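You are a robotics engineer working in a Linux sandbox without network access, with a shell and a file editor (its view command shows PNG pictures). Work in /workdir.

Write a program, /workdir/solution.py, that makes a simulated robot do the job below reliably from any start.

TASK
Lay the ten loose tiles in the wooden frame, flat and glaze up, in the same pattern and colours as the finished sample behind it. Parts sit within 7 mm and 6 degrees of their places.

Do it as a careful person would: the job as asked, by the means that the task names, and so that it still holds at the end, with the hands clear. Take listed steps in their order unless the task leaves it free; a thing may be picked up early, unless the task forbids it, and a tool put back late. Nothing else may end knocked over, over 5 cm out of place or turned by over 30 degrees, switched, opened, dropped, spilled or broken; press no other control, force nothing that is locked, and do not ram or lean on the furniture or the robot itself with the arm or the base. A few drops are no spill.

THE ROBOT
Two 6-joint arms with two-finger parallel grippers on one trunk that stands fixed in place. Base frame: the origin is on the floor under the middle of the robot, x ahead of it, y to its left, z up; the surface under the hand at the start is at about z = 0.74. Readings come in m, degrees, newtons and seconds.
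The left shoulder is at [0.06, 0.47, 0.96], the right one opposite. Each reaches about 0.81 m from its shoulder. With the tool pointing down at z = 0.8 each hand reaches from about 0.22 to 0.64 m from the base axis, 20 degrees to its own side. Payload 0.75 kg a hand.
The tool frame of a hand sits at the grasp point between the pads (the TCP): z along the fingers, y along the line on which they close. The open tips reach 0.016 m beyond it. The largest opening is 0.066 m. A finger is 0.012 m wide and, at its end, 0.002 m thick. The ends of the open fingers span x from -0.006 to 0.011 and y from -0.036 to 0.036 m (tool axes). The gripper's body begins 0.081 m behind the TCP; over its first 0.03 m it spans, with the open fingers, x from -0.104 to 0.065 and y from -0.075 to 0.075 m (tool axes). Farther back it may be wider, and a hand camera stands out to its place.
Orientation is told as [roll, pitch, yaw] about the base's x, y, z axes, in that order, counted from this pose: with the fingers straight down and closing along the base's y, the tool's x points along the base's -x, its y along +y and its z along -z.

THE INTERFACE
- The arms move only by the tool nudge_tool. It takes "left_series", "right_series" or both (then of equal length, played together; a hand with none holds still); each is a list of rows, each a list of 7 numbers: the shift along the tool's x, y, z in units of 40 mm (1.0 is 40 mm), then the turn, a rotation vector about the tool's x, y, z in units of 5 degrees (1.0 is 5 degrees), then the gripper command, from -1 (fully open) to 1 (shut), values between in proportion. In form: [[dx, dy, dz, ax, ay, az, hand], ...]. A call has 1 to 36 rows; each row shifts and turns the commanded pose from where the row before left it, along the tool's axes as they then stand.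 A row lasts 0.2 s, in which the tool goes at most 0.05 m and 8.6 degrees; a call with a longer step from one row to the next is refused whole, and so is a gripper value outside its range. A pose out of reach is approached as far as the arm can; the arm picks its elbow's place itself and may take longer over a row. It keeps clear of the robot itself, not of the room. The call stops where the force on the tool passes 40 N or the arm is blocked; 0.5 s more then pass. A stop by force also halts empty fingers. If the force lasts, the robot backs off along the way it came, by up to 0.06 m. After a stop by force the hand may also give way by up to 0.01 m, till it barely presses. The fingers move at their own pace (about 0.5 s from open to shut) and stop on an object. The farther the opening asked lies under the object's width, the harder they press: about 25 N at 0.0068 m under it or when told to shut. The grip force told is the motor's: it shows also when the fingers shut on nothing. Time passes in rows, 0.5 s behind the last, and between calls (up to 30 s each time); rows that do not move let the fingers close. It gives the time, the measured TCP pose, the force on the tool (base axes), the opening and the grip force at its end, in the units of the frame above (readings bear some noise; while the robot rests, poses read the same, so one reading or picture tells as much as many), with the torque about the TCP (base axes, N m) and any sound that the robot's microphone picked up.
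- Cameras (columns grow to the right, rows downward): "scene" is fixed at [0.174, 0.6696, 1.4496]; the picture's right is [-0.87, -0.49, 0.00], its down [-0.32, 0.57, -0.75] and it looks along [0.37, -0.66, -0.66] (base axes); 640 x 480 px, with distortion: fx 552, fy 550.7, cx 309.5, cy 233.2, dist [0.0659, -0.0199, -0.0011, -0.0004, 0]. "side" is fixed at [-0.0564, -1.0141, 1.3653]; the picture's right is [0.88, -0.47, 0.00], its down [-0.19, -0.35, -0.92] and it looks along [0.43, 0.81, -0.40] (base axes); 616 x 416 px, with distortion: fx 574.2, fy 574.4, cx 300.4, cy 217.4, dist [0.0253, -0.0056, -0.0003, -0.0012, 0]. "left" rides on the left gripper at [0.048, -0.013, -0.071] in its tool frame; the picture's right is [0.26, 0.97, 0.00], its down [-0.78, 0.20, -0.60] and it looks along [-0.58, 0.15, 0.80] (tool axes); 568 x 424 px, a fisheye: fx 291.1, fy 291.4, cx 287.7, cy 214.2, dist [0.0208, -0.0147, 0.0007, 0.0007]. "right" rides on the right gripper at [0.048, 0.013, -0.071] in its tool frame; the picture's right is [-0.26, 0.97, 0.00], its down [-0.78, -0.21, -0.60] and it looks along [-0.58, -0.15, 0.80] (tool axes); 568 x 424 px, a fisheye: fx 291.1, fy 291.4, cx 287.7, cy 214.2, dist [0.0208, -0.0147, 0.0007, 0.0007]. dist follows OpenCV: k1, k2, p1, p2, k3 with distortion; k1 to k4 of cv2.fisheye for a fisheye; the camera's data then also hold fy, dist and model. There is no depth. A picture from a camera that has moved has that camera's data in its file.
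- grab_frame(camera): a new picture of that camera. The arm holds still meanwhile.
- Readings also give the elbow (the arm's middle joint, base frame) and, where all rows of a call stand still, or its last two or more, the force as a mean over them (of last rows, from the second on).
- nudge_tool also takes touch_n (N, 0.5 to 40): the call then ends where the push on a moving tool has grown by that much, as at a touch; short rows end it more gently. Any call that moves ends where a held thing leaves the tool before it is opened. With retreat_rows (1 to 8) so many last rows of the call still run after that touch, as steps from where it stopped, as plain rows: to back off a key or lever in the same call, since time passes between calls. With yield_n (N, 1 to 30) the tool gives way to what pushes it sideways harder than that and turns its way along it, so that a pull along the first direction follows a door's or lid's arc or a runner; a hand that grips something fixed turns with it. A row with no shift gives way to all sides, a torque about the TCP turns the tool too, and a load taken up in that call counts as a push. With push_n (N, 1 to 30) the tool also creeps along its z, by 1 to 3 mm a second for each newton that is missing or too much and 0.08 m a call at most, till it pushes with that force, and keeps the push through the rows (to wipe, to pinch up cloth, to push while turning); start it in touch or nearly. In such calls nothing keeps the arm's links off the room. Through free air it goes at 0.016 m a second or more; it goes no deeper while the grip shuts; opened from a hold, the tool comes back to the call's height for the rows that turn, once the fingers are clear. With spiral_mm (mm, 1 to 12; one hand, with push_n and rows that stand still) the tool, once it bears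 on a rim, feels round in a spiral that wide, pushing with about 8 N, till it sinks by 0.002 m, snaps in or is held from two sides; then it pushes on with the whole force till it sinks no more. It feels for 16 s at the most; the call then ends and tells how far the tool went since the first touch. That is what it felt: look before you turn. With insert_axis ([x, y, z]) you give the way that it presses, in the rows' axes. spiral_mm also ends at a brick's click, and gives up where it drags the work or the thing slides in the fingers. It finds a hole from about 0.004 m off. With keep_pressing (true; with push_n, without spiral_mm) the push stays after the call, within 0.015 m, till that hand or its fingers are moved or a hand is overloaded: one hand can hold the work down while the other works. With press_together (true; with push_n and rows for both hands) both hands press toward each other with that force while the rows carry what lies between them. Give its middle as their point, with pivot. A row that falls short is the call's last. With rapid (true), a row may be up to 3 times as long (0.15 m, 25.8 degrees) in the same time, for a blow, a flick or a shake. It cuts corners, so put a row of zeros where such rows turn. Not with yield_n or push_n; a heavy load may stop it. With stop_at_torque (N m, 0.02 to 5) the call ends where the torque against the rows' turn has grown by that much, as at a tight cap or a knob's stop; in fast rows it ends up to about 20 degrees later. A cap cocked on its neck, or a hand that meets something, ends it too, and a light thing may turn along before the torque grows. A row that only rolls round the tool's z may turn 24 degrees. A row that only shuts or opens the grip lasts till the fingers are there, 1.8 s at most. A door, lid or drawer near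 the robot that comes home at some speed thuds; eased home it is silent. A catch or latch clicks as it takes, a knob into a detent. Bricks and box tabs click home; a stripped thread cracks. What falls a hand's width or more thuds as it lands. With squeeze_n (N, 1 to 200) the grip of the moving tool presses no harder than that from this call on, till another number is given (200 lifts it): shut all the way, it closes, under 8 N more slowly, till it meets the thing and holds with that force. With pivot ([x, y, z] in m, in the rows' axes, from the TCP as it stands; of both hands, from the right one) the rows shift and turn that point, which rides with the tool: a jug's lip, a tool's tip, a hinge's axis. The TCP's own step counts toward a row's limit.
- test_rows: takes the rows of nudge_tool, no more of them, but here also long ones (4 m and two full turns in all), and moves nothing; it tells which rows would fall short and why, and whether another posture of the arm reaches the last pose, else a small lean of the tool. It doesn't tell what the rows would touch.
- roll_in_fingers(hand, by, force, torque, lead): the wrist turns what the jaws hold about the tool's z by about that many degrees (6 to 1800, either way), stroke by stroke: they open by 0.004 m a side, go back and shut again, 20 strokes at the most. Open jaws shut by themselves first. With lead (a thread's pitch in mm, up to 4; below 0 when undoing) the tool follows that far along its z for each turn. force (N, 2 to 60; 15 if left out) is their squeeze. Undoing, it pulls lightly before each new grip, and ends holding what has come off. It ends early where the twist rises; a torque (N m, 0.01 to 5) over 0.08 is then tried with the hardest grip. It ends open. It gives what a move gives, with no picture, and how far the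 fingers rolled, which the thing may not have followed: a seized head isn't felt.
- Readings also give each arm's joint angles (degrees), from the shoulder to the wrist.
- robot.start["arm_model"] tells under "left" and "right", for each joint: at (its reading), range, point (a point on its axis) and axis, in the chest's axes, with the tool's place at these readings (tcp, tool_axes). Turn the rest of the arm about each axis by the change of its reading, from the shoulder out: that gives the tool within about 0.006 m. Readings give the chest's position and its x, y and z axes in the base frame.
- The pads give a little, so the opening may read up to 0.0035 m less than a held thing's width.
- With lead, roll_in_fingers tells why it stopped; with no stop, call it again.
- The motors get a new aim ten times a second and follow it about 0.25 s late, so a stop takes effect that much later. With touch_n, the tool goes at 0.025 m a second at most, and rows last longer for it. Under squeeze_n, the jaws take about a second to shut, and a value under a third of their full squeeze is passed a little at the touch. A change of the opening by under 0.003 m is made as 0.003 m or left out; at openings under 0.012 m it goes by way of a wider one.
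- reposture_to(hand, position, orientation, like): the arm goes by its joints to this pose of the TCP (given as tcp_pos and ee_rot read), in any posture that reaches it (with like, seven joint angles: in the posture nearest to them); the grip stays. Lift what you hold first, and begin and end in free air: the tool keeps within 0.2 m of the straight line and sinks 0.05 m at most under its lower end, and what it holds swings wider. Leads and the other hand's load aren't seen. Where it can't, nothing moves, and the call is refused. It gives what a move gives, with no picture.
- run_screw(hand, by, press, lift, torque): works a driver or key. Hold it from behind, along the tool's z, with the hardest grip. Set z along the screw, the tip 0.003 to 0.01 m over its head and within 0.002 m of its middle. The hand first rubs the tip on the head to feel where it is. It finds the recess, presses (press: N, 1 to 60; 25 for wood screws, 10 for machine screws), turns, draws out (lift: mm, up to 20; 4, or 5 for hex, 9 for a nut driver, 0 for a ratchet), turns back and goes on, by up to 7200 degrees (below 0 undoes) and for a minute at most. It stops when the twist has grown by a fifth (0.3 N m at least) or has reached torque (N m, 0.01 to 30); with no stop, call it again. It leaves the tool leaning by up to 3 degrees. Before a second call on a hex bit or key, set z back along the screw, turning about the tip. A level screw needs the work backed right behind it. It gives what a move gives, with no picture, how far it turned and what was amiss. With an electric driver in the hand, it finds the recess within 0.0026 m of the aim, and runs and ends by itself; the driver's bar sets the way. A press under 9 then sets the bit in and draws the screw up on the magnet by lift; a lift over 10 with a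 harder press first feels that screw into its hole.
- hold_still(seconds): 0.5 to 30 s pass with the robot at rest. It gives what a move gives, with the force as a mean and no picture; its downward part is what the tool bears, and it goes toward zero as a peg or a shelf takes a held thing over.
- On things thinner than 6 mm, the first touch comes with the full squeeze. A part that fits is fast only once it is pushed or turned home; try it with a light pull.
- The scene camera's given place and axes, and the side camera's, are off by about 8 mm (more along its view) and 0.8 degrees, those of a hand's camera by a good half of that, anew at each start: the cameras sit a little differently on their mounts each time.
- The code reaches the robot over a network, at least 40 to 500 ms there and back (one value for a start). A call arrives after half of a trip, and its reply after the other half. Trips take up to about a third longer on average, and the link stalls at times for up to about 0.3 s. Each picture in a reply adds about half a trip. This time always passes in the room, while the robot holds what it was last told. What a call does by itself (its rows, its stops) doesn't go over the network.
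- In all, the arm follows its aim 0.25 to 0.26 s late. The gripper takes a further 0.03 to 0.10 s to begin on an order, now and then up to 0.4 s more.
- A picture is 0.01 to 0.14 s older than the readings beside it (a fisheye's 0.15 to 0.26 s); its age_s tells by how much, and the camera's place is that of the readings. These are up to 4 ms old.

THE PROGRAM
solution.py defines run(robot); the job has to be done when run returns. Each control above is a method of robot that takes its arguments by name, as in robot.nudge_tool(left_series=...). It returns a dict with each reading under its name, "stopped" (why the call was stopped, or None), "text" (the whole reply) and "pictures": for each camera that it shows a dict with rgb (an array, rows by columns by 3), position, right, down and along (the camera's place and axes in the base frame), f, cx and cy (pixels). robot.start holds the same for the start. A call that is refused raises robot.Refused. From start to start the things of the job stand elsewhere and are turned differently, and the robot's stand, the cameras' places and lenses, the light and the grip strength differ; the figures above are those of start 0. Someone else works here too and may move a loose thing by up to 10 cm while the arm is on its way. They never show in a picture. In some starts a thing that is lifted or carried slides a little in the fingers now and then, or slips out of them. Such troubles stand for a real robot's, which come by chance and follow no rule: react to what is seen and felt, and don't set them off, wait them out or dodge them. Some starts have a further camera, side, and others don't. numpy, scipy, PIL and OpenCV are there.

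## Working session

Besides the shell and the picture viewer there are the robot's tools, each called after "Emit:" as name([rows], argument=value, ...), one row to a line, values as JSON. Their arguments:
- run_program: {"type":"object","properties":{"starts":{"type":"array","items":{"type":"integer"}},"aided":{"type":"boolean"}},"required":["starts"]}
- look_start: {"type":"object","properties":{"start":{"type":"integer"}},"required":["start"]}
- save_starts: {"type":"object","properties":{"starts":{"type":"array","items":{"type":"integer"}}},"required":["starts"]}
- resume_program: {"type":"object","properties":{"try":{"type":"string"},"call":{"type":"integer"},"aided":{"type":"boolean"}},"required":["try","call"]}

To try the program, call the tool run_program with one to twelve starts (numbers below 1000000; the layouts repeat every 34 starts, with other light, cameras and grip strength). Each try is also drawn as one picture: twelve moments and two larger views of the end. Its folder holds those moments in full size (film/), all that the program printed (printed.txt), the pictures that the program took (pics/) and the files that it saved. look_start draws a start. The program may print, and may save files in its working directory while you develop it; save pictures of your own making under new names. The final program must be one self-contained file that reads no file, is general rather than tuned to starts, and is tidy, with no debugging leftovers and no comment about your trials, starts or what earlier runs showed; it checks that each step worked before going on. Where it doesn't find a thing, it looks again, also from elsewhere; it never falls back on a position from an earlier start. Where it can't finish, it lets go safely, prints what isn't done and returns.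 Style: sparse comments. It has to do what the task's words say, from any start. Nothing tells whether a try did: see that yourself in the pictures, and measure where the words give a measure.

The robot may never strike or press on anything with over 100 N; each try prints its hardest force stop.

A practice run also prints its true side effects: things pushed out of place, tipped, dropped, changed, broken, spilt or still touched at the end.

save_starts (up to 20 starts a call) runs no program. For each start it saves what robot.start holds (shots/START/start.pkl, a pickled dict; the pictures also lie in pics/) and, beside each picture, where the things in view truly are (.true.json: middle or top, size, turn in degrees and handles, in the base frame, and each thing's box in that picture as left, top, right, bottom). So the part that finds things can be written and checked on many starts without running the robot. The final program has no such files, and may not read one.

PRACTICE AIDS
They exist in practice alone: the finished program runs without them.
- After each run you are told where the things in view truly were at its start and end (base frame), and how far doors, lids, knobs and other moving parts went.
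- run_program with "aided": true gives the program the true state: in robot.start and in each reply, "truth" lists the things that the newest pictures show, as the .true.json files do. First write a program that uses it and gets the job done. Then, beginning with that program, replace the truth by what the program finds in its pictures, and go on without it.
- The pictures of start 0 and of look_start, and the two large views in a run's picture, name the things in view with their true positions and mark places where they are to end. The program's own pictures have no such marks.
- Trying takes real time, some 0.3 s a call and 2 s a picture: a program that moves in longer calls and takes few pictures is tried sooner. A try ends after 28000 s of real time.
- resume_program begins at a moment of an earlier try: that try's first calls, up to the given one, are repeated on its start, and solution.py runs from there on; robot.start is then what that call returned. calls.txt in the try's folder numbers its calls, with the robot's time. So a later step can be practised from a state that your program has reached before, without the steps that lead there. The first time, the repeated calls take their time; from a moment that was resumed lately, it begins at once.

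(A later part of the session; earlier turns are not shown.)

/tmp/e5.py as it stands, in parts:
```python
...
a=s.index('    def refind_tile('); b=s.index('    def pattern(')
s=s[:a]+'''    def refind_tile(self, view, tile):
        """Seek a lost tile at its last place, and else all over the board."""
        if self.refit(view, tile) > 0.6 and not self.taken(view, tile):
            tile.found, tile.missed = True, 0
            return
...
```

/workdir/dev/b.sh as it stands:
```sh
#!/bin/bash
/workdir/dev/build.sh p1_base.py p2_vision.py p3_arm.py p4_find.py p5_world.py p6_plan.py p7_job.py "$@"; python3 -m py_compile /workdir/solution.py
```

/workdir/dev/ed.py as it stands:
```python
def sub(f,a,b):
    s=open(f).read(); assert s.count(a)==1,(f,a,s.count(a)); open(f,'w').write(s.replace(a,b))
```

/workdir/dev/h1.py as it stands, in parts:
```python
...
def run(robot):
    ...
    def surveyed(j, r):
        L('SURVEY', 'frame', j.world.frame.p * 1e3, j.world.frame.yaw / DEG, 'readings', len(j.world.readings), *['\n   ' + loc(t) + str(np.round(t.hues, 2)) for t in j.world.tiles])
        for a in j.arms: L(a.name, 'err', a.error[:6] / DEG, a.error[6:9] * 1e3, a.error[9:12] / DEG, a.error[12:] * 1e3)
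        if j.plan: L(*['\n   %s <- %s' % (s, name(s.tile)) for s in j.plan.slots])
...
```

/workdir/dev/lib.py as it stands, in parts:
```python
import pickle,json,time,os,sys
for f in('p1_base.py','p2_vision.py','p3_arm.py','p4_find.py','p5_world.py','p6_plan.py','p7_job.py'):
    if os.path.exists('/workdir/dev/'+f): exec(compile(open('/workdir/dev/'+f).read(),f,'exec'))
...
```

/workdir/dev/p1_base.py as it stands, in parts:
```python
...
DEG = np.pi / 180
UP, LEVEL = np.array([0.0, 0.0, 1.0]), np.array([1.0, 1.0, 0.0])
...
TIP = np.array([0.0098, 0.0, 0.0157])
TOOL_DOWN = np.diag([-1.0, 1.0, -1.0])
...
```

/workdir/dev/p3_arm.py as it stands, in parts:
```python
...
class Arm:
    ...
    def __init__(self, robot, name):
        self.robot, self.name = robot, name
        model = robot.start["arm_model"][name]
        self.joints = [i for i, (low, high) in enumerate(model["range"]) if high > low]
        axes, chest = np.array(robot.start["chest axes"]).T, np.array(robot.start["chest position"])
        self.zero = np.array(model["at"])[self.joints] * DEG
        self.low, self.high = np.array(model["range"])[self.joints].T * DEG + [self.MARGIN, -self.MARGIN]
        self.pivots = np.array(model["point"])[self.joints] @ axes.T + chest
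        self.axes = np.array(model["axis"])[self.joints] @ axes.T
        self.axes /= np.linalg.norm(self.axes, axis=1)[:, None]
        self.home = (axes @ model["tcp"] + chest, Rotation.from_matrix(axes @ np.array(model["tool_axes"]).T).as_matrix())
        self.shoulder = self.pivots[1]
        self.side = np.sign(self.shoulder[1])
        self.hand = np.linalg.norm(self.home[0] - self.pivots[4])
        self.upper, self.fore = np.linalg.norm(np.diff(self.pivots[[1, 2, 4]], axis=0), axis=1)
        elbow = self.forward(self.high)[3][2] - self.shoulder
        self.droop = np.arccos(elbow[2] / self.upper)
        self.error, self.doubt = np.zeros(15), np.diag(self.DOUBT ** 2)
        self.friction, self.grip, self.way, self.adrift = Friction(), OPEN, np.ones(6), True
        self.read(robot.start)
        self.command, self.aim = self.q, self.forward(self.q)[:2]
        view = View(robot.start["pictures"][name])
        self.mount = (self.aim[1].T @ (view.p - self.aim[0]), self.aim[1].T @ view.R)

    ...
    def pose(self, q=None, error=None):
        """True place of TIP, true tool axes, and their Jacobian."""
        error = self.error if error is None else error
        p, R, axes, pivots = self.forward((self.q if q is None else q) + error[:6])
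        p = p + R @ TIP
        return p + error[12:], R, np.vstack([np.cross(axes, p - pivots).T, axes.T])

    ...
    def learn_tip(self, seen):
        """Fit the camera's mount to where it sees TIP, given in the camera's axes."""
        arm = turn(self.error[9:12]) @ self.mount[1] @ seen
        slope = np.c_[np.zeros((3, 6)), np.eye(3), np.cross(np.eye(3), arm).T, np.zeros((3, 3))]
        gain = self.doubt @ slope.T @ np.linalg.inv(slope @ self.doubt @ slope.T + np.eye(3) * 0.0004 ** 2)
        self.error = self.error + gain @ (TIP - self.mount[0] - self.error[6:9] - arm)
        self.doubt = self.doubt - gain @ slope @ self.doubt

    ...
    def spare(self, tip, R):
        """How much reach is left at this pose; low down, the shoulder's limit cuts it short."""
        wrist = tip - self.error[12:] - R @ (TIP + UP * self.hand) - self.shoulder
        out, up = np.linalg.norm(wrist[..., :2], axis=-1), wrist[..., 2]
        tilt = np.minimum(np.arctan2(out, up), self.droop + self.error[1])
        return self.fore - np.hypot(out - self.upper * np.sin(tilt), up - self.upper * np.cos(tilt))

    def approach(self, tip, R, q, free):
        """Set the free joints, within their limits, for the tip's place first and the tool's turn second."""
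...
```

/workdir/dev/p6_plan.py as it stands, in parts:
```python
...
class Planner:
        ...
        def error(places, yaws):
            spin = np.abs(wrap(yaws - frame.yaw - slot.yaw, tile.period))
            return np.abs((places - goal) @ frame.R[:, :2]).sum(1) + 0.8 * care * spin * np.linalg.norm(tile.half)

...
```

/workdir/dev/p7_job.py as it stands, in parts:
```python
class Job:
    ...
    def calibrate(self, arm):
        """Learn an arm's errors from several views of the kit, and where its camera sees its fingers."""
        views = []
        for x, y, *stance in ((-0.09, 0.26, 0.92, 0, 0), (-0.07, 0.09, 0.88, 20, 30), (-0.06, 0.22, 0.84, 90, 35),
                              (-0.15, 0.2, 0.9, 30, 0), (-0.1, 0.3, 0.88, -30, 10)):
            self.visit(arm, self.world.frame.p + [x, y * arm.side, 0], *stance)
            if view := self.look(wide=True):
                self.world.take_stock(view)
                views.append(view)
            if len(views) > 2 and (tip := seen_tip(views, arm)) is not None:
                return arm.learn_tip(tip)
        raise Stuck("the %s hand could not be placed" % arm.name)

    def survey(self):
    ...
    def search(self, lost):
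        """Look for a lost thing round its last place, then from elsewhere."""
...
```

```bash
cd /workdir/dev && cat ed.py && python3 - <<'E'
from ed import sub
sub('p3_arm.py','''        """How much reach is left at this pose; low down, the shoulder's limit cuts it short."""
        wrist = tip - self.error[12:] - R @ (TIP + UP * self.hand) - self.shoulder
        out, up = np.linalg.norm(wrist[..., :2], axis=-1), wrist[..., 2]
        tilt = np.minimum(np.arctan2(out, up), self.droop + self.error[1])
        return self.fore - np.hypot(out - self.upper * np.sin(tilt), up - self.upper * np.cos(tilt))
''','''        """How much reach is left at this pose, as read and in truth; low down, the shoulder's limit cuts it short."""
        wrist, left = tip - R @ (TIP + UP * self.hand) - self.shoulder, np.inf
        for shift, droop in ((self.error[12:], self.droop + self.error[1]), (self.origin, self.droop + 0.5 * DEG)):
            out, up = np.linalg.norm(wrist[..., :2] - shift[:2], axis=-1), wrist[..., 2] - shift[2]
            tilt = np.minimum(np.arctan2(out, up), droop)
            left = np.minimum(left, self.fore - np.hypot(out - self.upper * np.sin(tilt), up - self.upper * np.cos(tilt)))
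        return left

    def find_origin(self, spot):
        """Place the robot's base among the things seen; the readings are truest of fingertips that point down."""
        q = self.approach(spot, TOOL_DOWN, self.q, list(range(6)))
        self.origin = (self.pose(q)[0] - self.pose(q, np.zeros(15))[0]) * LEVEL
''')
sub('p3_arm.py','''        self.error, self.doubt = np.zeros(15), np.diag(self.DOUBT ** 2)
''','''        self.error, self.doubt, self.origin = np.zeros(15), np.diag(self.DOUBT ** 2), np.zeros(3)
''')
sub('p7_job.py','''                return arm.learn_tip(tip)
''','''                arm.learn_tip(tip)
                return arm.find_origin(self.world.frame.p + [-0.05, 0.17 * arm.side, 0.05])
''')
sub('h1.py',"a.error[12:] * 1e3)","a.error[12:] * 1e3, 'origin', a.origin * 1e3)")
E
grep -n -B6 -A3 "fell short" /workdir/runs/022_start30/log.txt /workdir/runs/022_start37/log.txt | cut -c1-250; grep -h "out of reach" /workdir/runs/022_start3[07]/replies.txt | cut -c1-1500
```

```text
def sub(f,a,b):
    s=open(f).read(); assert s.count(a)==1,(f,a,s.count(a)); open(f,'w').write(s.replace(a,b))
/workdir/runs/022_start30/log.txt-48-[40 74s]   look r fit 0.72 tip [75.1, -74.0, 9.1] Y1#6(74.4,-74.2,9.4 y89.8 t0.8 fit0.75/13) true+(0.6,0.2,-0.4 y0.2 t1)
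/workdir/runs/022_start30/log.txt-49-[40 74s]   landing [79.0, -79.0, 5.0] lift 5.0 cost 0.02
/workdir/runs/022_start30/log.txt-50-[43 77s]   look r fit 0.70 tip [78.9, -77.9, 9.4] Y1#6(78.2,-78.1,9.8 y89.4 t0.5 fit0.79/14) true+(-0.2,0.1,-0.8 y-0.4 t1)
/workdir/runs/022_start30/log.txt-51-[46 80s]   look r fit 0.76 tip [81.0, -80.4, 41.3] Y1#6(79.0,-78.6,5.0 y89.3 t0.0 fit0.63/24) true+(-1.0,0.6,0.0 y-0.3 t0)
/workdir/runs/022_start30/log.txt-52-[46 80s]   misfit [1.19, 0.71]
/workdir/runs/022_start30/log.txt-53-[46 80s] PICK right B1#1(50.9,-352.6,-7.0 y2.6 t0.0 fit0.00/0) true+(-0.9,2.6,0.0 y0.4 t0) az2 lean47 cost 0.44 pt [0.0, 0.0, 0.0] open 66.0
/workdir/runs/022_start30/log.txt:54:[47 84s] UPSET the arm fell short
/workdir/runs/022_start30/log.txt-55-[47 84s] RECOVER
/workdir/runs/022_start30/log.txt-56-[49 86s]   look r fit 0.72 tip [64.6, -263.7, 53.1]
/workdir/runs/022_start30/log.txt-57-[49 86s] PICK right B1#1(50.1,-353.0,-7.0 y2.8 t0.0 fit0.59/22) true+(-0.1,3.0,0.0 y0.2 t0) az3 lean47 cost 0.45 pt [-5.5, 0.0, 0.0] open 66.0
--
/workdir/runs/022_start37/log.txt-33-   the green tile at row 2, column 3 <- G2#4 
/workdir/runs/022_start37/log.txt-34-   the green tile at row 3, column 2 <- G2#0 
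/workdir/runs/022_start37/log.txt-35-   the green tile at row 4, column 1 <- G2#7 
/workdir/runs/022_start37/log.txt-36-   the blue tile at row 4, column 3 <- B1#5 
/workdir/runs/022_start37/log.txt-37-   the white tile at row 3, column 4 <- W2#6
/workdir/runs/022_start37/log.txt-38-[18 43s] PICK left Y1#8(49.8,351.9,-7.0 y-3.5 t0.0 fit0.67/3) true+(0.2,-1.9,0.0 y-0.5 t0) az-3 lean47 cost 0.21 pt [0.0, 0.0, 0.0] open 66.0
/workdir/runs/022_start37/log.txt:39:[20 53s] UPSET the arm fell short
/workdir/runs/022_start37/log.txt-40-[20 53s] RECOVER
/workdir/runs/022_start37/log.txt-41-[22 54s]   look l fit 0.84 tip [-21.0, 373.5, 73.9]
/workdir/runs/022_start37/log.txt-42-[22 54s] PICK left Y1#8(50.4,352.3,-7.0 y-3.6 t0.0 fit0.56/12) true+(-0.4,-2.3,0.0 y-0.4 t0) az-4 lean47 cost 0.21 pt [0.0, 0.0, 0.0] open 66.0
#47 nudge_tool {'right_series': 14} clock: 84.3 | left_tcp_pos: [0.2535, 0.4436, 0.9955] | left_ee_rot: [1.2, -2.4, -0.1] | left_ft_force: [0.6, -0.1, 0.6] | left_torque: [-0.03, -0.01, 0.0] | left_finger_gap: 0.066 | left_finger_force: 0.0 | left_joint angles: [9.4, -31.9, 0.0, 131.7, -1.6, 78.1, 9.6] | left_elbow: [-0.0459, 0.4881, 1.2463] | right_tcp_pos: [0.6086, -0.3277, 0.8185] | right_ee_rot: [14.8, -42.0, -7.0] | right_ft_force: [8.0, 1.5, -3.7] | right_torque: [-0.08, 0.15, 0.06] | right_finger_gap: 0.066 | right_finger_force: 0.1 | right_joint angles: [14.5, 34.0, 0.0, 101.4, 5.9, 0.6, 9.9] | right_elbow: [0.2701, -0.4159, 1.176] | right hand out of reach, approached as far as the arm can: row 10 (row 10: the arm can't take that pose from this posture; short by 0.018 m and 2.0 degrees) | right joints allow a turn about the tool's z of: [330.0, -360.0] | chest position: [-0.0001, 0.0001, 0.9599] | chest axes: [[1.0, 0.0, 0.0], [0.0, 1.0, 0.0], [0.0, 0.0, 1.0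]]
#20 nudge_tool {'left_series': 20} clock: 52.6 | left_tcp_pos: [0.5235, 0.3921, 0.8524] | left_ee_rot: [-7.4, -40.0, 1.3] | left_ft_force: [-4.3, 0.2, 2.8] | left_torque: [-0.04, 0.1, -0.11] | left_finger_gap: 0.066 | left_finger_force: 0.1 | left_joint angles: [9.3, 16.7, 0.0, 122.2, 41.5, 0.8, -33.4] | left_elbow: [0.2009, 0.4469, 1.2299] | left hand out of reach, approached as far as the arm can: row 16 (row 16: the arm can't take that pose from this posture; short by 0.012 m and 1.0 degrees) | right_tcp_pos: [0.2601, -0.4565, 0.996] | right_ee_rot: [-3.7, -1.5, 0.7] | right_ft_force: [3.4, 0.6, -0.5] | right_torque: [0.11, -0.13, 0.01] | right_finger_gap: 0.066 | right_finger_force: 0.1 | right_joint angles: [7.6, -30.0, 0.0, 130.4, -3.9, 78.6, 7.7] | right_elbow: [-0.038, -0.4828, 1.2499] | left joints allow a turn about the tool's z of: [350.0, -340.0] | chest position: [0.0, 0.0001, 0.9599] | chest axes: [[1.0, 0.0, 0.0], [0.0, 1.0, 0.0], [0.0, 0.0, 1.0]]
```

```bash
cd /workdir/dev && python3 - <<'E'
import glob,re,numpy as np
X=[]
for f in glob.glob('/workdir/runs/02[02]_start*/moves.txt'):
    if 'start59' in f: continue
    for l in open(f):
        g=lambda k: np.array(eval(re.search(k+r' (\[.*?\])',l).group(1)))
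        X.append((abs(float(l.split()[-1])),int(l.split()[2]),np.linalg.norm(g('mm')),abs(g('miss')[3]),np.abs(g('dq')).max(),f.split('/')[-2],l.split()[0]))
for lo,hi in((0,3),(3,6),(6,10),(10,20),(20,40),(40,130)):
    for fr in(0,1):
        Y=np.array([x[2:4] for x in X if lo<=x[0]<hi and x[1]==fr])
        if len(Y): print(lo,hi,'free',fr,len(Y),'mm 50/90/max',np.percentile(Y[:,0],[50,90,100]).round(1),'q4',np.percentile(Y[:,1],[50,90,100]).round(1))
print(sorted([(round(x[2],1),x[0],x[1],x[5],x[6]) for x in X],reverse=True)[:15])
E
```

```text
0 3 free 0 12 mm 50/90/max [2.  5.2 6.9] q4 [1.5 3.  4.8]
0 3 free 1 17 mm 50/90/max [  2.1  85.8 277.9] q4 [ 2.9 20.1 92.3]
3 6 free 0 12 mm 50/90/max [1.5 2.6 3. ] q4 [1.3 4.3 4.6]
3 6 free 1 18 mm 50/90/max [1.9 3.9 4.9] q4 [1.4 3.5 4.7]
6 10 free 0 48 mm 50/90/max [2.1 3.6 4.8] q4 [1.  2.5 4. ]
6 10 free 1 59 mm 50/90/max [1.8 4.  8.2] q4 [1.  3.  4.2]
10 20 free 0 240 mm 50/90/max [ 1.9  4.6 11.6] q4 [0.5 1.5 2.8]
10 20 free 1 339 mm 50/90/max [1.8 3.5 7.4] q4 [0.6 1.6 4.6]
20 40 free 0 202 mm 50/90/max [1.7 3.7 6.3] q4 [0.2 0.7 1.7]
20 40 free 1 311 mm 50/90/max [1.8 3.8 8.7] q4 [0.3 0.7 2.1]
40 130 free 0 1075 mm 50/90/max [ 1.7  4.2 12.7] q4 [0.1 0.4 1.1]
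40 130 free 1 2059 mm 50/90/max [ 1.9  4.  27.5] q4 [0.2 0.4 2. ]
[(np.float64(277.9), 2.0, 1, '020_start31', '297'), (np.float64(92.0), 1.0, 1, '022_start30', '47'), (np.float64(81.6), 1.0, 1, '022_start37', '20'), (np.float64(27.5), 59.0, 1, '020_start31', '260'), (np.float64(26.8), 59.0, 1, '020_start31', '282'), (np.float64(21.5), 57.0, 1, '020_start32', '673'), (np.float64(19.1), 56.0, 1, '020_start29', '159'), (np.float64(15.0), 0.0, 1, '022_start30', '48'), (np.float64(12.7), 54.0, 0, '020_start31', '225'), (np.float64(12.7), 51.0, 0, '020_start31', '214'), (np.float64(11.6), 12.0, 0, '022_start30', '175'), (np.float64(11.3), 53.0, 0, '020_start31', '228'), (np.float64(11.3), 51.0, 0, '020_start31', '215'), (np.float64(11.2), 54.0, 0, '020_start31', '226'), (np.float64(11.1), 58.0, 0, '020_start31', '239')]
```

```bash
cd /workdir/dev && : > o.py && ./b.sh h1.py o.py && cat ev.py
```

```text
"""summary of runs: ev.py 016"""
import sys,glob,re,pickle,os,numpy as np
for run in sorted(glob.glob('/workdir/runs/%s_start*'%sys.argv[1]),key=lambda r:int(r.split('start')[-1])):
    L=open(run+'/log.txt').read().split('\n')
    c=lambda k:sum(k in l for l in L)
    ups={}
    for l in L:
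        if 'UPSET' in l: k=l.split('UPSET ')[1][:60]; k=re.sub(r'stopped in row \d+ \(\w+ hand\): ','',l.split('UPSET ')[1])[:28]; ups[k]=ups.get(k,0)+1
    fr=[]
    for f in sorted(glob.glob(run+'/p*.pkl'),key=lambda f:int(os.path.basename(f)[1:-4]))[::-1]:
        T=pickle.load(open(f,'rb'))[2]
        if T: fr=T; break
    print(run.split('/')[-1],'pick',c('PICK'),'push',c('PUSH'),'search',c('SEARCH'),'insp',c('INSPECTED'),'nofit',c('NOFIT'),'frame',fr and (fr['centre'][:2],fr['yaw']),ups)
    NOM={1:[(78,78),(78,-26),(78,-78),(-78,-26)],2:[(52,26,0),(0,78,0),(26,-52,90),(-26,0,90),(-52,-78,0),(-78,52,90)]}
    T=None
    for f in sorted(glob.glob(run+'/p*.pkl'),key=lambda f:int(os.path.basename(f)[1:-4]))[::-1][:2]:
        X=[x for x in pickle.load(open(f,'rb'))[1] or [] if x['name'] in('oblong tile','square tile')]
        if len(X)==10: T=X; break
    if T and fr:
        want=[(-78,52,90),(-78,-26,0),(52,26,0),(0,78,0),(26,-52,90),(-52,-78,0),(-26,0,90),(78,78,0),(78,-26,0),(78,-78,0)]
        col='gbwwgwgyby'; a=np.radians((fr['yaw']+45)%90-45); Q=np.array([[np.cos(a),-np.sin(a)],[np.sin(a),np.cos(a)]]); res=[]
        for x,c in zip(T,col):
            p=(np.array(x['centre'][:2])-fr['centre'][:2])@Q*1e3; per=180 if c in 'gw' else 90
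            w=min((w for w,d in zip(want,col) if d==c),key=lambda w:np.linalg.norm(p-w[:2]))
            res.append((np.linalg.norm(p-w[:2]),abs((x['yaw']-np.degrees(a)-w[2]+per/2)%per-per/2),x['tilt'],x['centre'][2]*1e3-769))
        m=np.abs(res).max(0); print('     worst %.1f mm %.0f deg tilt %.0f dz %.0f'%tuple(m),'OK' if m[0]<=7 and m[1]<=6 and m[2]<2 else 'FAIL',L[-2][:60])
    else: print('     no full truth')
```

Emit:
run_program(starts=[59,93,39,61,47,76,82,92], aided=true)

```text
start 59: the program ran to its end; ended at 1226 s after 804 calls; force stops 0; side effects: none; picture: runs/024_start59/film.png
truly, at the start (base frame, m): oblong tile middle [0.515, 0.245, 0.757], turned -87.0 degrees; square tile middle [0.55, 0.36, 0.757], turned -85.0 degrees; oblong tile middle [0.583, -0.192, 0.757], turned -90.0 degrees; oblong tile middle [0.685, 0.245, 0.757], turned -93.0 degrees; oblong tile middle [0.685, -0.225, 0.757], turned -88.0 degrees; oblong tile middle [0.515, -0.225, 0.757], turned -86.0 degrees; oblong tile middle [0.6, 0.245, 0.757], turned -91.0 degrees; square tile middle [0.645, 0.36, 0.757], turned -94.0 degrees; square tile middle [0.645, -0.34, 0.757], turned -87.0 degrees; square tile middle [0.54, -0.327, 0.757], turned 161.0 degrees; tile backer board middle [0.0, -0.95, 0.83], turned 90.0 degrees
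truly, at the end (base frame, m): oblong tile middle [0.518, 0.065, 0.769], turned -90.0 degrees; square tile middle [0.52, -0.012, 0.769], turned -87.0 degrees; oblong tile middle [0.65, 0.041, 0.769], turned 0.0 degrees; oblong tile middle [0.6, 0.091, 0.769], turned 0.0 degrees; oblong tile middle [0.625, -0.039, 0.769], turned -89.0 degrees; oblong tile middle [0.545, -0.066, 0.769], turned 1.0 degrees; oblong tile middle [0.574, 0.012, 0.769], turned -90.0 degrees; square tile middle [0.675, 0.091, 0.769], turned -90.0 degrees; square tile middle [0.674, -0.01, 0.769], turned -89.0 degrees; square tile middle [0.676, -0.061, 0.769], turned -180.0 degrees
All tiles are laid.
calls 804 clock 1225.6

start 93: the program ran to its end; ended at 883 s after 454 calls; force stops 0; side effects: none; picture: runs/024_start93/film.png
truly, at the start (base frame, m): oblong tile middle [0.515, 0.245, 0.757], turned -87.0 degrees; square tile middle [0.55, 0.36, 0.757], turned -85.0 degrees; oblong tile middle [0.583, -0.192, 0.757], turned -90.0 degrees; oblong tile middle [0.685, 0.245, 0.757], turned -93.0 degrees; oblong tile middle [0.685, -0.225, 0.757], turned -88.0 degrees; oblong tile middle [0.515, -0.225, 0.757], turned -86.0 degrees; oblong tile middle [0.6, 0.245, 0.757], turned -91.0 degrees; square tile middle [0.645, 0.36, 0.757], turned -94.0 degrees; square tile middle [0.645, -0.34, 0.757], turned -87.0 degrees; square tile middle [0.54, -0.327, 0.757], turned 161.0 degrees; wooden frame middle [0.595, 0.01, 0.761], turned -90.0 degrees; tile kit board middle [0.605, 0.01, 0.746], turned -90.0 degrees
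truly, at the end (base frame, m): oblong tile middle [0.515, 0.245, 0.757], turned -87.0 degrees; square tile middle [0.55, 0.36, 0.757], turned -85.0 degrees; oblong tile middle [0.646, 0.037, 0.769], turned -178.0 degrees; oblong tile middle [0.595, 0.089, 0.769], turned 0.0 degrees; oblong tile middle [0.685, -0.225, 0.757], turned -88.0 degrees; oblong tile middle [0.515, -0.225, 0.757], turned -86.0 degrees; oblong tile middle [0.6, 0.245, 0.757], turned -91.0 degrees; square tile middle [0.673, 0.088, 0.769], turned -88.0 degrees; square tile middle [0.672, -0.015, 0.769], turned -90.0 degrees; square tile middle [0.516, -0.313, 0.757], turned -168.0 degrees
Stopped, as the frame was lost. Not laid: the yellow tile at row 1, column 4; the green tile at row 2, column 3; the green tile at row 3, column 2; the green tile at row 4, column 1; the blue tile at row 4, column 3; the white tile at row 3, column 4.
calls 454 clock 883.0

start 39: the program ran to its end; ended at 632 s after 410 calls; force stops 0; side effects: none; picture: runs/024_start39/film.png
truly, at the start (base frame, m): oblong tile middle [0.465, 0.195, 0.757], turned -87.0 degrees; square tile middle [0.5, 0.31, 0.757], turned -85.0 degrees; oblong tile middle [0.55, -0.275, 0.757], turned -92.0 degrees; oblong tile middle [0.635, 0.195, 0.757], turned -93.0 degrees; oblong tile middle [0.635, -0.275, 0.757], turned -88.0 degrees; oblong tile middle [0.462, -0.294, 0.757], turned -69.0 degrees; oblong tile middle [0.55, 0.195, 0.757], turned -91.0 degrees; square tile middle [0.577, 0.307, 0.757], turned 34.0 degrees; square tile middle [0.585, -0.385, 0.757], turned 144.0 degrees; square tile middle [0.5, -0.39, 0.757], turned -96.0 degrees; wooden frame middle [0.545, -0.04, 0.761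], turned -90.0 degrees; tile kit board middle [0.555, -0.04, 0.746], turned -90.0 degrees
truly, at the end (base frame, m): oblong tile middle [0.468, 0.012, 0.769], turned -90.0 degrees; square tile middle [0.469, -0.067, 0.769], turned -90.0 degrees; oblong tile middle [0.599, -0.016, 0.769], turned -180.0 degrees; oblong tile middle [0.548, 0.034, 0.769], turned 1.0 degrees; oblong tile middle [0.575, -0.092, 0.769], turned -90.0 degrees; oblong tile middle [0.493, -0.119, 0.769], turned 0.0 degrees; oblong tile middle [0.523, -0.042, 0.769], turned -90.0 degrees; square tile middle [0.624, 0.037, 0.769], turned 1.0 degrees; square tile middle [0.625, -0.068, 0.769], turned -180.0 degrees; square tile middle [0.625, -0.118, 0.769], turned -90.0 degrees
All tiles are laid.
calls 410 clock 631.8

start 61: the program ran to its end; ended at 645 s after 487 calls; force stops 0; side effects: none; picture: runs/024_start61/film.png
truly, at the start (base frame, m): oblong tile middle [0.465, 0.245, 0.757], turned -87.0 degrees; square tile middle [0.5, 0.36, 0.757], turned -85.0 degrees; oblong tile middle [0.55, -0.225, 0.757], turned -92.0 degrees; oblong tile middle [0.635, 0.245, 0.757], turned -93.0 degrees; oblong tile middle [0.635, -0.225, 0.757], turned -88.0 degrees; oblong tile middle [0.465, -0.225, 0.757], turned -86.0 degrees; oblong tile middle [0.55, 0.245, 0.757], turned -91.0 degrees; square tile middle [0.595, 0.36, 0.757], turned -94.0 degrees; square tile middle [0.604, -0.343, 0.757], turned -179.0 degrees; square tile middle [0.493, -0.327, 0.757], turned -165.0 degrees; wooden frame middle [0.545, 0.01, 0.761], turned -90.0 degrees; tile kit board middle [0.555, 0.01, 0.746], turned -90.0 degrees
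truly, at the end (base frame, m): oblong tile middle [0.467, 0.064, 0.769], turned -90.0 degrees; square tile middle [0.466, -0.012, 0.769], turned -90.0 degrees; oblong tile middle [0.597, 0.038, 0.769], turned 0.0 degrees; oblong tile middle [0.547, 0.089, 0.769], turned 1.0 degrees; oblong tile middle [0.571, -0.039, 0.769], turned -90.0 degrees; oblong tile middle [0.492, -0.065, 0.769], turned 0.0 degrees; oblong tile middle [0.521, 0.012, 0.769], turned -90.0 degrees; square tile middle [0.623, 0.089, 0.769], turned -90.0 degrees; square tile middle [0.622, -0.014, 0.769], turned 178.0 degrees; square tile middle [0.622, -0.064, 0.769], turned 178.0 degrees
All tiles are laid.
calls 487 clock 644.8

start 47: the program ran to its end; ended at 608 s after 375 calls; force stops 0; side effects: none; picture: runs/024_start47/film.png
truly, at the start (base frame, m): oblong tile middle [0.465, 0.245, 0.757], turned -87.0 degrees; square tile middle [0.5, 0.36, 0.757], turned -85.0 degrees; oblong tile middle [0.55, -0.225, 0.757], turned -92.0 degrees; oblong tile middle [0.635, 0.245, 0.757], turned -93.0 degrees; oblong tile middle [0.635, -0.225, 0.757], turned -88.0 degrees; oblong tile middle [0.465, -0.225, 0.757], turned -86.0 degrees; oblong tile middle [0.55, 0.245, 0.757], turned -91.0 degrees; square tile middle [0.595, 0.36, 0.757], turned -94.0 degrees; square tile middle [0.595, -0.34, 0.757], turned -87.0 degrees; square tile middle [0.5, -0.34, 0.757], turned -96.0 degrees; wooden frame middle [0.545, 0.01, 0.761], turned -90.0 degrees; tile kit board middle [0.555, 0.01, 0.746], turned -90.0 degrees
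truly, at the end (base frame, m): oblong tile middle [0.468, 0.063, 0.769], turned -90.0 degrees; square tile middle [0.469, -0.013, 0.769], turned -91.0 degrees; oblong tile middle [0.599, 0.039, 0.769], turned 0.0 degrees; oblong tile middle [0.547, 0.089, 0.769], turned 0.0 degrees; oblong tile middle [0.575, -0.041, 0.769], turned -90.0 degrees; oblong tile middle [0.494, -0.066, 0.769], turned 0.0 degrees; oblong tile middle [0.523, 0.013, 0.769], turned -91.0 degrees; square tile middle [0.625, 0.089, 0.769], turned -89.0 degrees; square tile middle [0.625, -0.013, 0.769], turned -90.0 degrees; square tile middle [0.625, -0.067, 0.769], turned -90.0 degrees
All tiles are laid.
calls 375 clock 608.0

start 76: the program ran to its end; ended at 754 s after 568 calls; force stops 0; side effects: none; picture: runs/024_start76/film.png
truly, at the start (base frame, m): oblong tile middle [0.515, 0.245, 0.757], turned -87.0 degrees; square tile middle [0.55, 0.36, 0.757], turned -85.0 degrees; oblong tile middle [0.6, -0.225, 0.757], turned -92.0 degrees; oblong tile middle [0.685, 0.245, 0.757], turned -93.0 degrees; oblong tile middle [0.685, -0.225, 0.757], turned -88.0 degrees; oblong tile middle [0.497, -0.225, 0.757], turned -175.0 degrees; oblong tile middle [0.6, 0.245, 0.757], turned -91.0 degrees; square tile middle [0.639, 0.346, 0.757], turned -100.0 degrees; square tile middle [0.626, -0.348, 0.757], turned 74.0 degrees; square tile middle [0.55, -0.34, 0.757], turned -96.0 degrees; tile backer board middle [0.0, -0.95, 0.83], turned 90.0 degrees
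truly, at the end (base frame, m): oblong tile middle [0.519, 0.061, 0.769], turned -90.0 degrees; square tile middle [0.518, -0.015, 0.769], turned -89.0 degrees; oblong tile middle [0.648, 0.037, 0.769], turned 1.0 degrees; oblong tile middle [0.597, 0.089, 0.769], turned 0.0 degrees; oblong tile middle [0.623, -0.04, 0.769], turned -89.0 degrees; oblong tile middle [0.544, -0.067, 0.769], turned 180.0 degrees; oblong tile middle [0.57, 0.013, 0.769], turned -89.0 degrees; square tile middle [0.674, 0.089, 0.769], turned -90.0 degrees; square tile middle [0.674, -0.014, 0.769], turned 90.0 degrees; square tile middle [0.674, -0.065, 0.769], turned -90.0 degrees
All tiles are laid.
calls 568 clock 753.5

start 82: the program ran to its end; ended at 686 s after 538 calls; force stops 0; side effects: none; picture: runs/024_start82/film.png
truly, at the start (base frame, m): oblong tile middle [0.515, 0.245, 0.757], turned -87.0 degrees; square tile middle [0.55, 0.36, 0.757], turned -85.0 degrees; oblong tile middle [0.6, -0.225, 0.757], turned -92.0 degrees; oblong tile middle [0.685, 0.245, 0.757], turned -93.0 degrees; oblong tile middle [0.685, -0.225, 0.757], turned -88.0 degrees; oblong tile middle [0.506, -0.209, 0.757], turned 65.0 degrees; oblong tile middle [0.6, 0.245, 0.757], turned -91.0 degrees; square tile middle [0.639, 0.368, 0.757], turned -35.0 degrees; square tile middle [0.645, -0.34, 0.757], turned -87.0 degrees; square tile middle [0.55, -0.34, 0.757], turned -96.0 degrees; wooden frame middle [0.595, 0.01, 0.761], turned -90.0 degrees; tile kit board middle [0.605, 0.01, 0.746], turned -90.0 degrees
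truly, at the end (base frame, m): oblong tile middle [0.519, 0.063, 0.769], turned -90.0 degrees; square tile middle [0.518, -0.013, 0.769], turned -90.0 degrees; oblong tile middle [0.648, 0.037, 0.769], turned -178.0 degrees; oblong tile middle [0.597, 0.089, 0.769], turned 0.0 degrees; oblong tile middle [0.624, -0.042, 0.769], turned -90.0 degrees; oblong tile middle [0.544, -0.067, 0.769], turned 0.0 degrees; oblong tile middle [0.573, 0.013, 0.769], turned -89.0 degrees; square tile middle [0.674, 0.089, 0.769], turned 0.0 degrees; square tile middle [0.674, -0.014, 0.769], turned -90.0 degrees; square tile middle [0.674, -0.067, 0.769], turned -90.0 degrees
All tiles are laid.
calls 538 clock 686.1

start 92: the program ran to its end; ended at 827 s after 528 calls; force stops 0; side effects: none; picture: runs/024_start92/film.png
truly, at the start (base frame, m): oblong tile middle [0.515, 0.245, 0.757], turned -87.0 degrees; square tile middle [0.55, 0.36, 0.757], turned -85.0 degrees; oblong tile middle [0.6, -0.225, 0.757], turned -92.0 degrees; oblong tile middle [0.685, 0.245, 0.757], turned -93.0 degrees; oblong tile middle [0.685, -0.225, 0.757], turned -88.0 degrees; oblong tile middle [0.515, -0.225, 0.757], turned -86.0 degrees; oblong tile middle [0.6, 0.245, 0.757], turned -91.0 degrees; square tile middle [0.645, 0.36, 0.757], turned -94.0 degrees; square tile middle [0.645, -0.34, 0.757], turned -87.0 degrees; square tile middle [0.55, -0.34, 0.757], turned -96.0 degrees; wooden frame middle [0.595, 0.01, 0.761], turned -90.0 degrees; tile kit board middle [0.605, 0.01, 0.746], turned -90.0 degrees
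truly, at the end (base frame, m): oblong tile middle [0.519, 0.063, 0.769], turned -90.0 degrees; square tile middle [0.519, -0.014, 0.769], turned -90.0 degrees; oblong tile middle [0.649, 0.037, 0.769], turned 2.0 degrees; oblong tile middle [0.599, 0.087, 0.769], turned 1.0 degrees; oblong tile middle [0.623, -0.042, 0.769], turned -91.0 degrees; oblong tile middle [0.544, -0.067, 0.769], turned -1.0 degrees; oblong tile middle [0.573, 0.01, 0.769], turned -89.0 degrees; square tile middle [0.675, 0.088, 0.769], turned -89.0 degrees; square tile middle [0.675, -0.015, 0.769], turned -90.0 degrees; square tile middle [0.674, -0.068, 0.769], turned -92.0 degrees
All tiles are laid.
calls 528 clock 826.8
```

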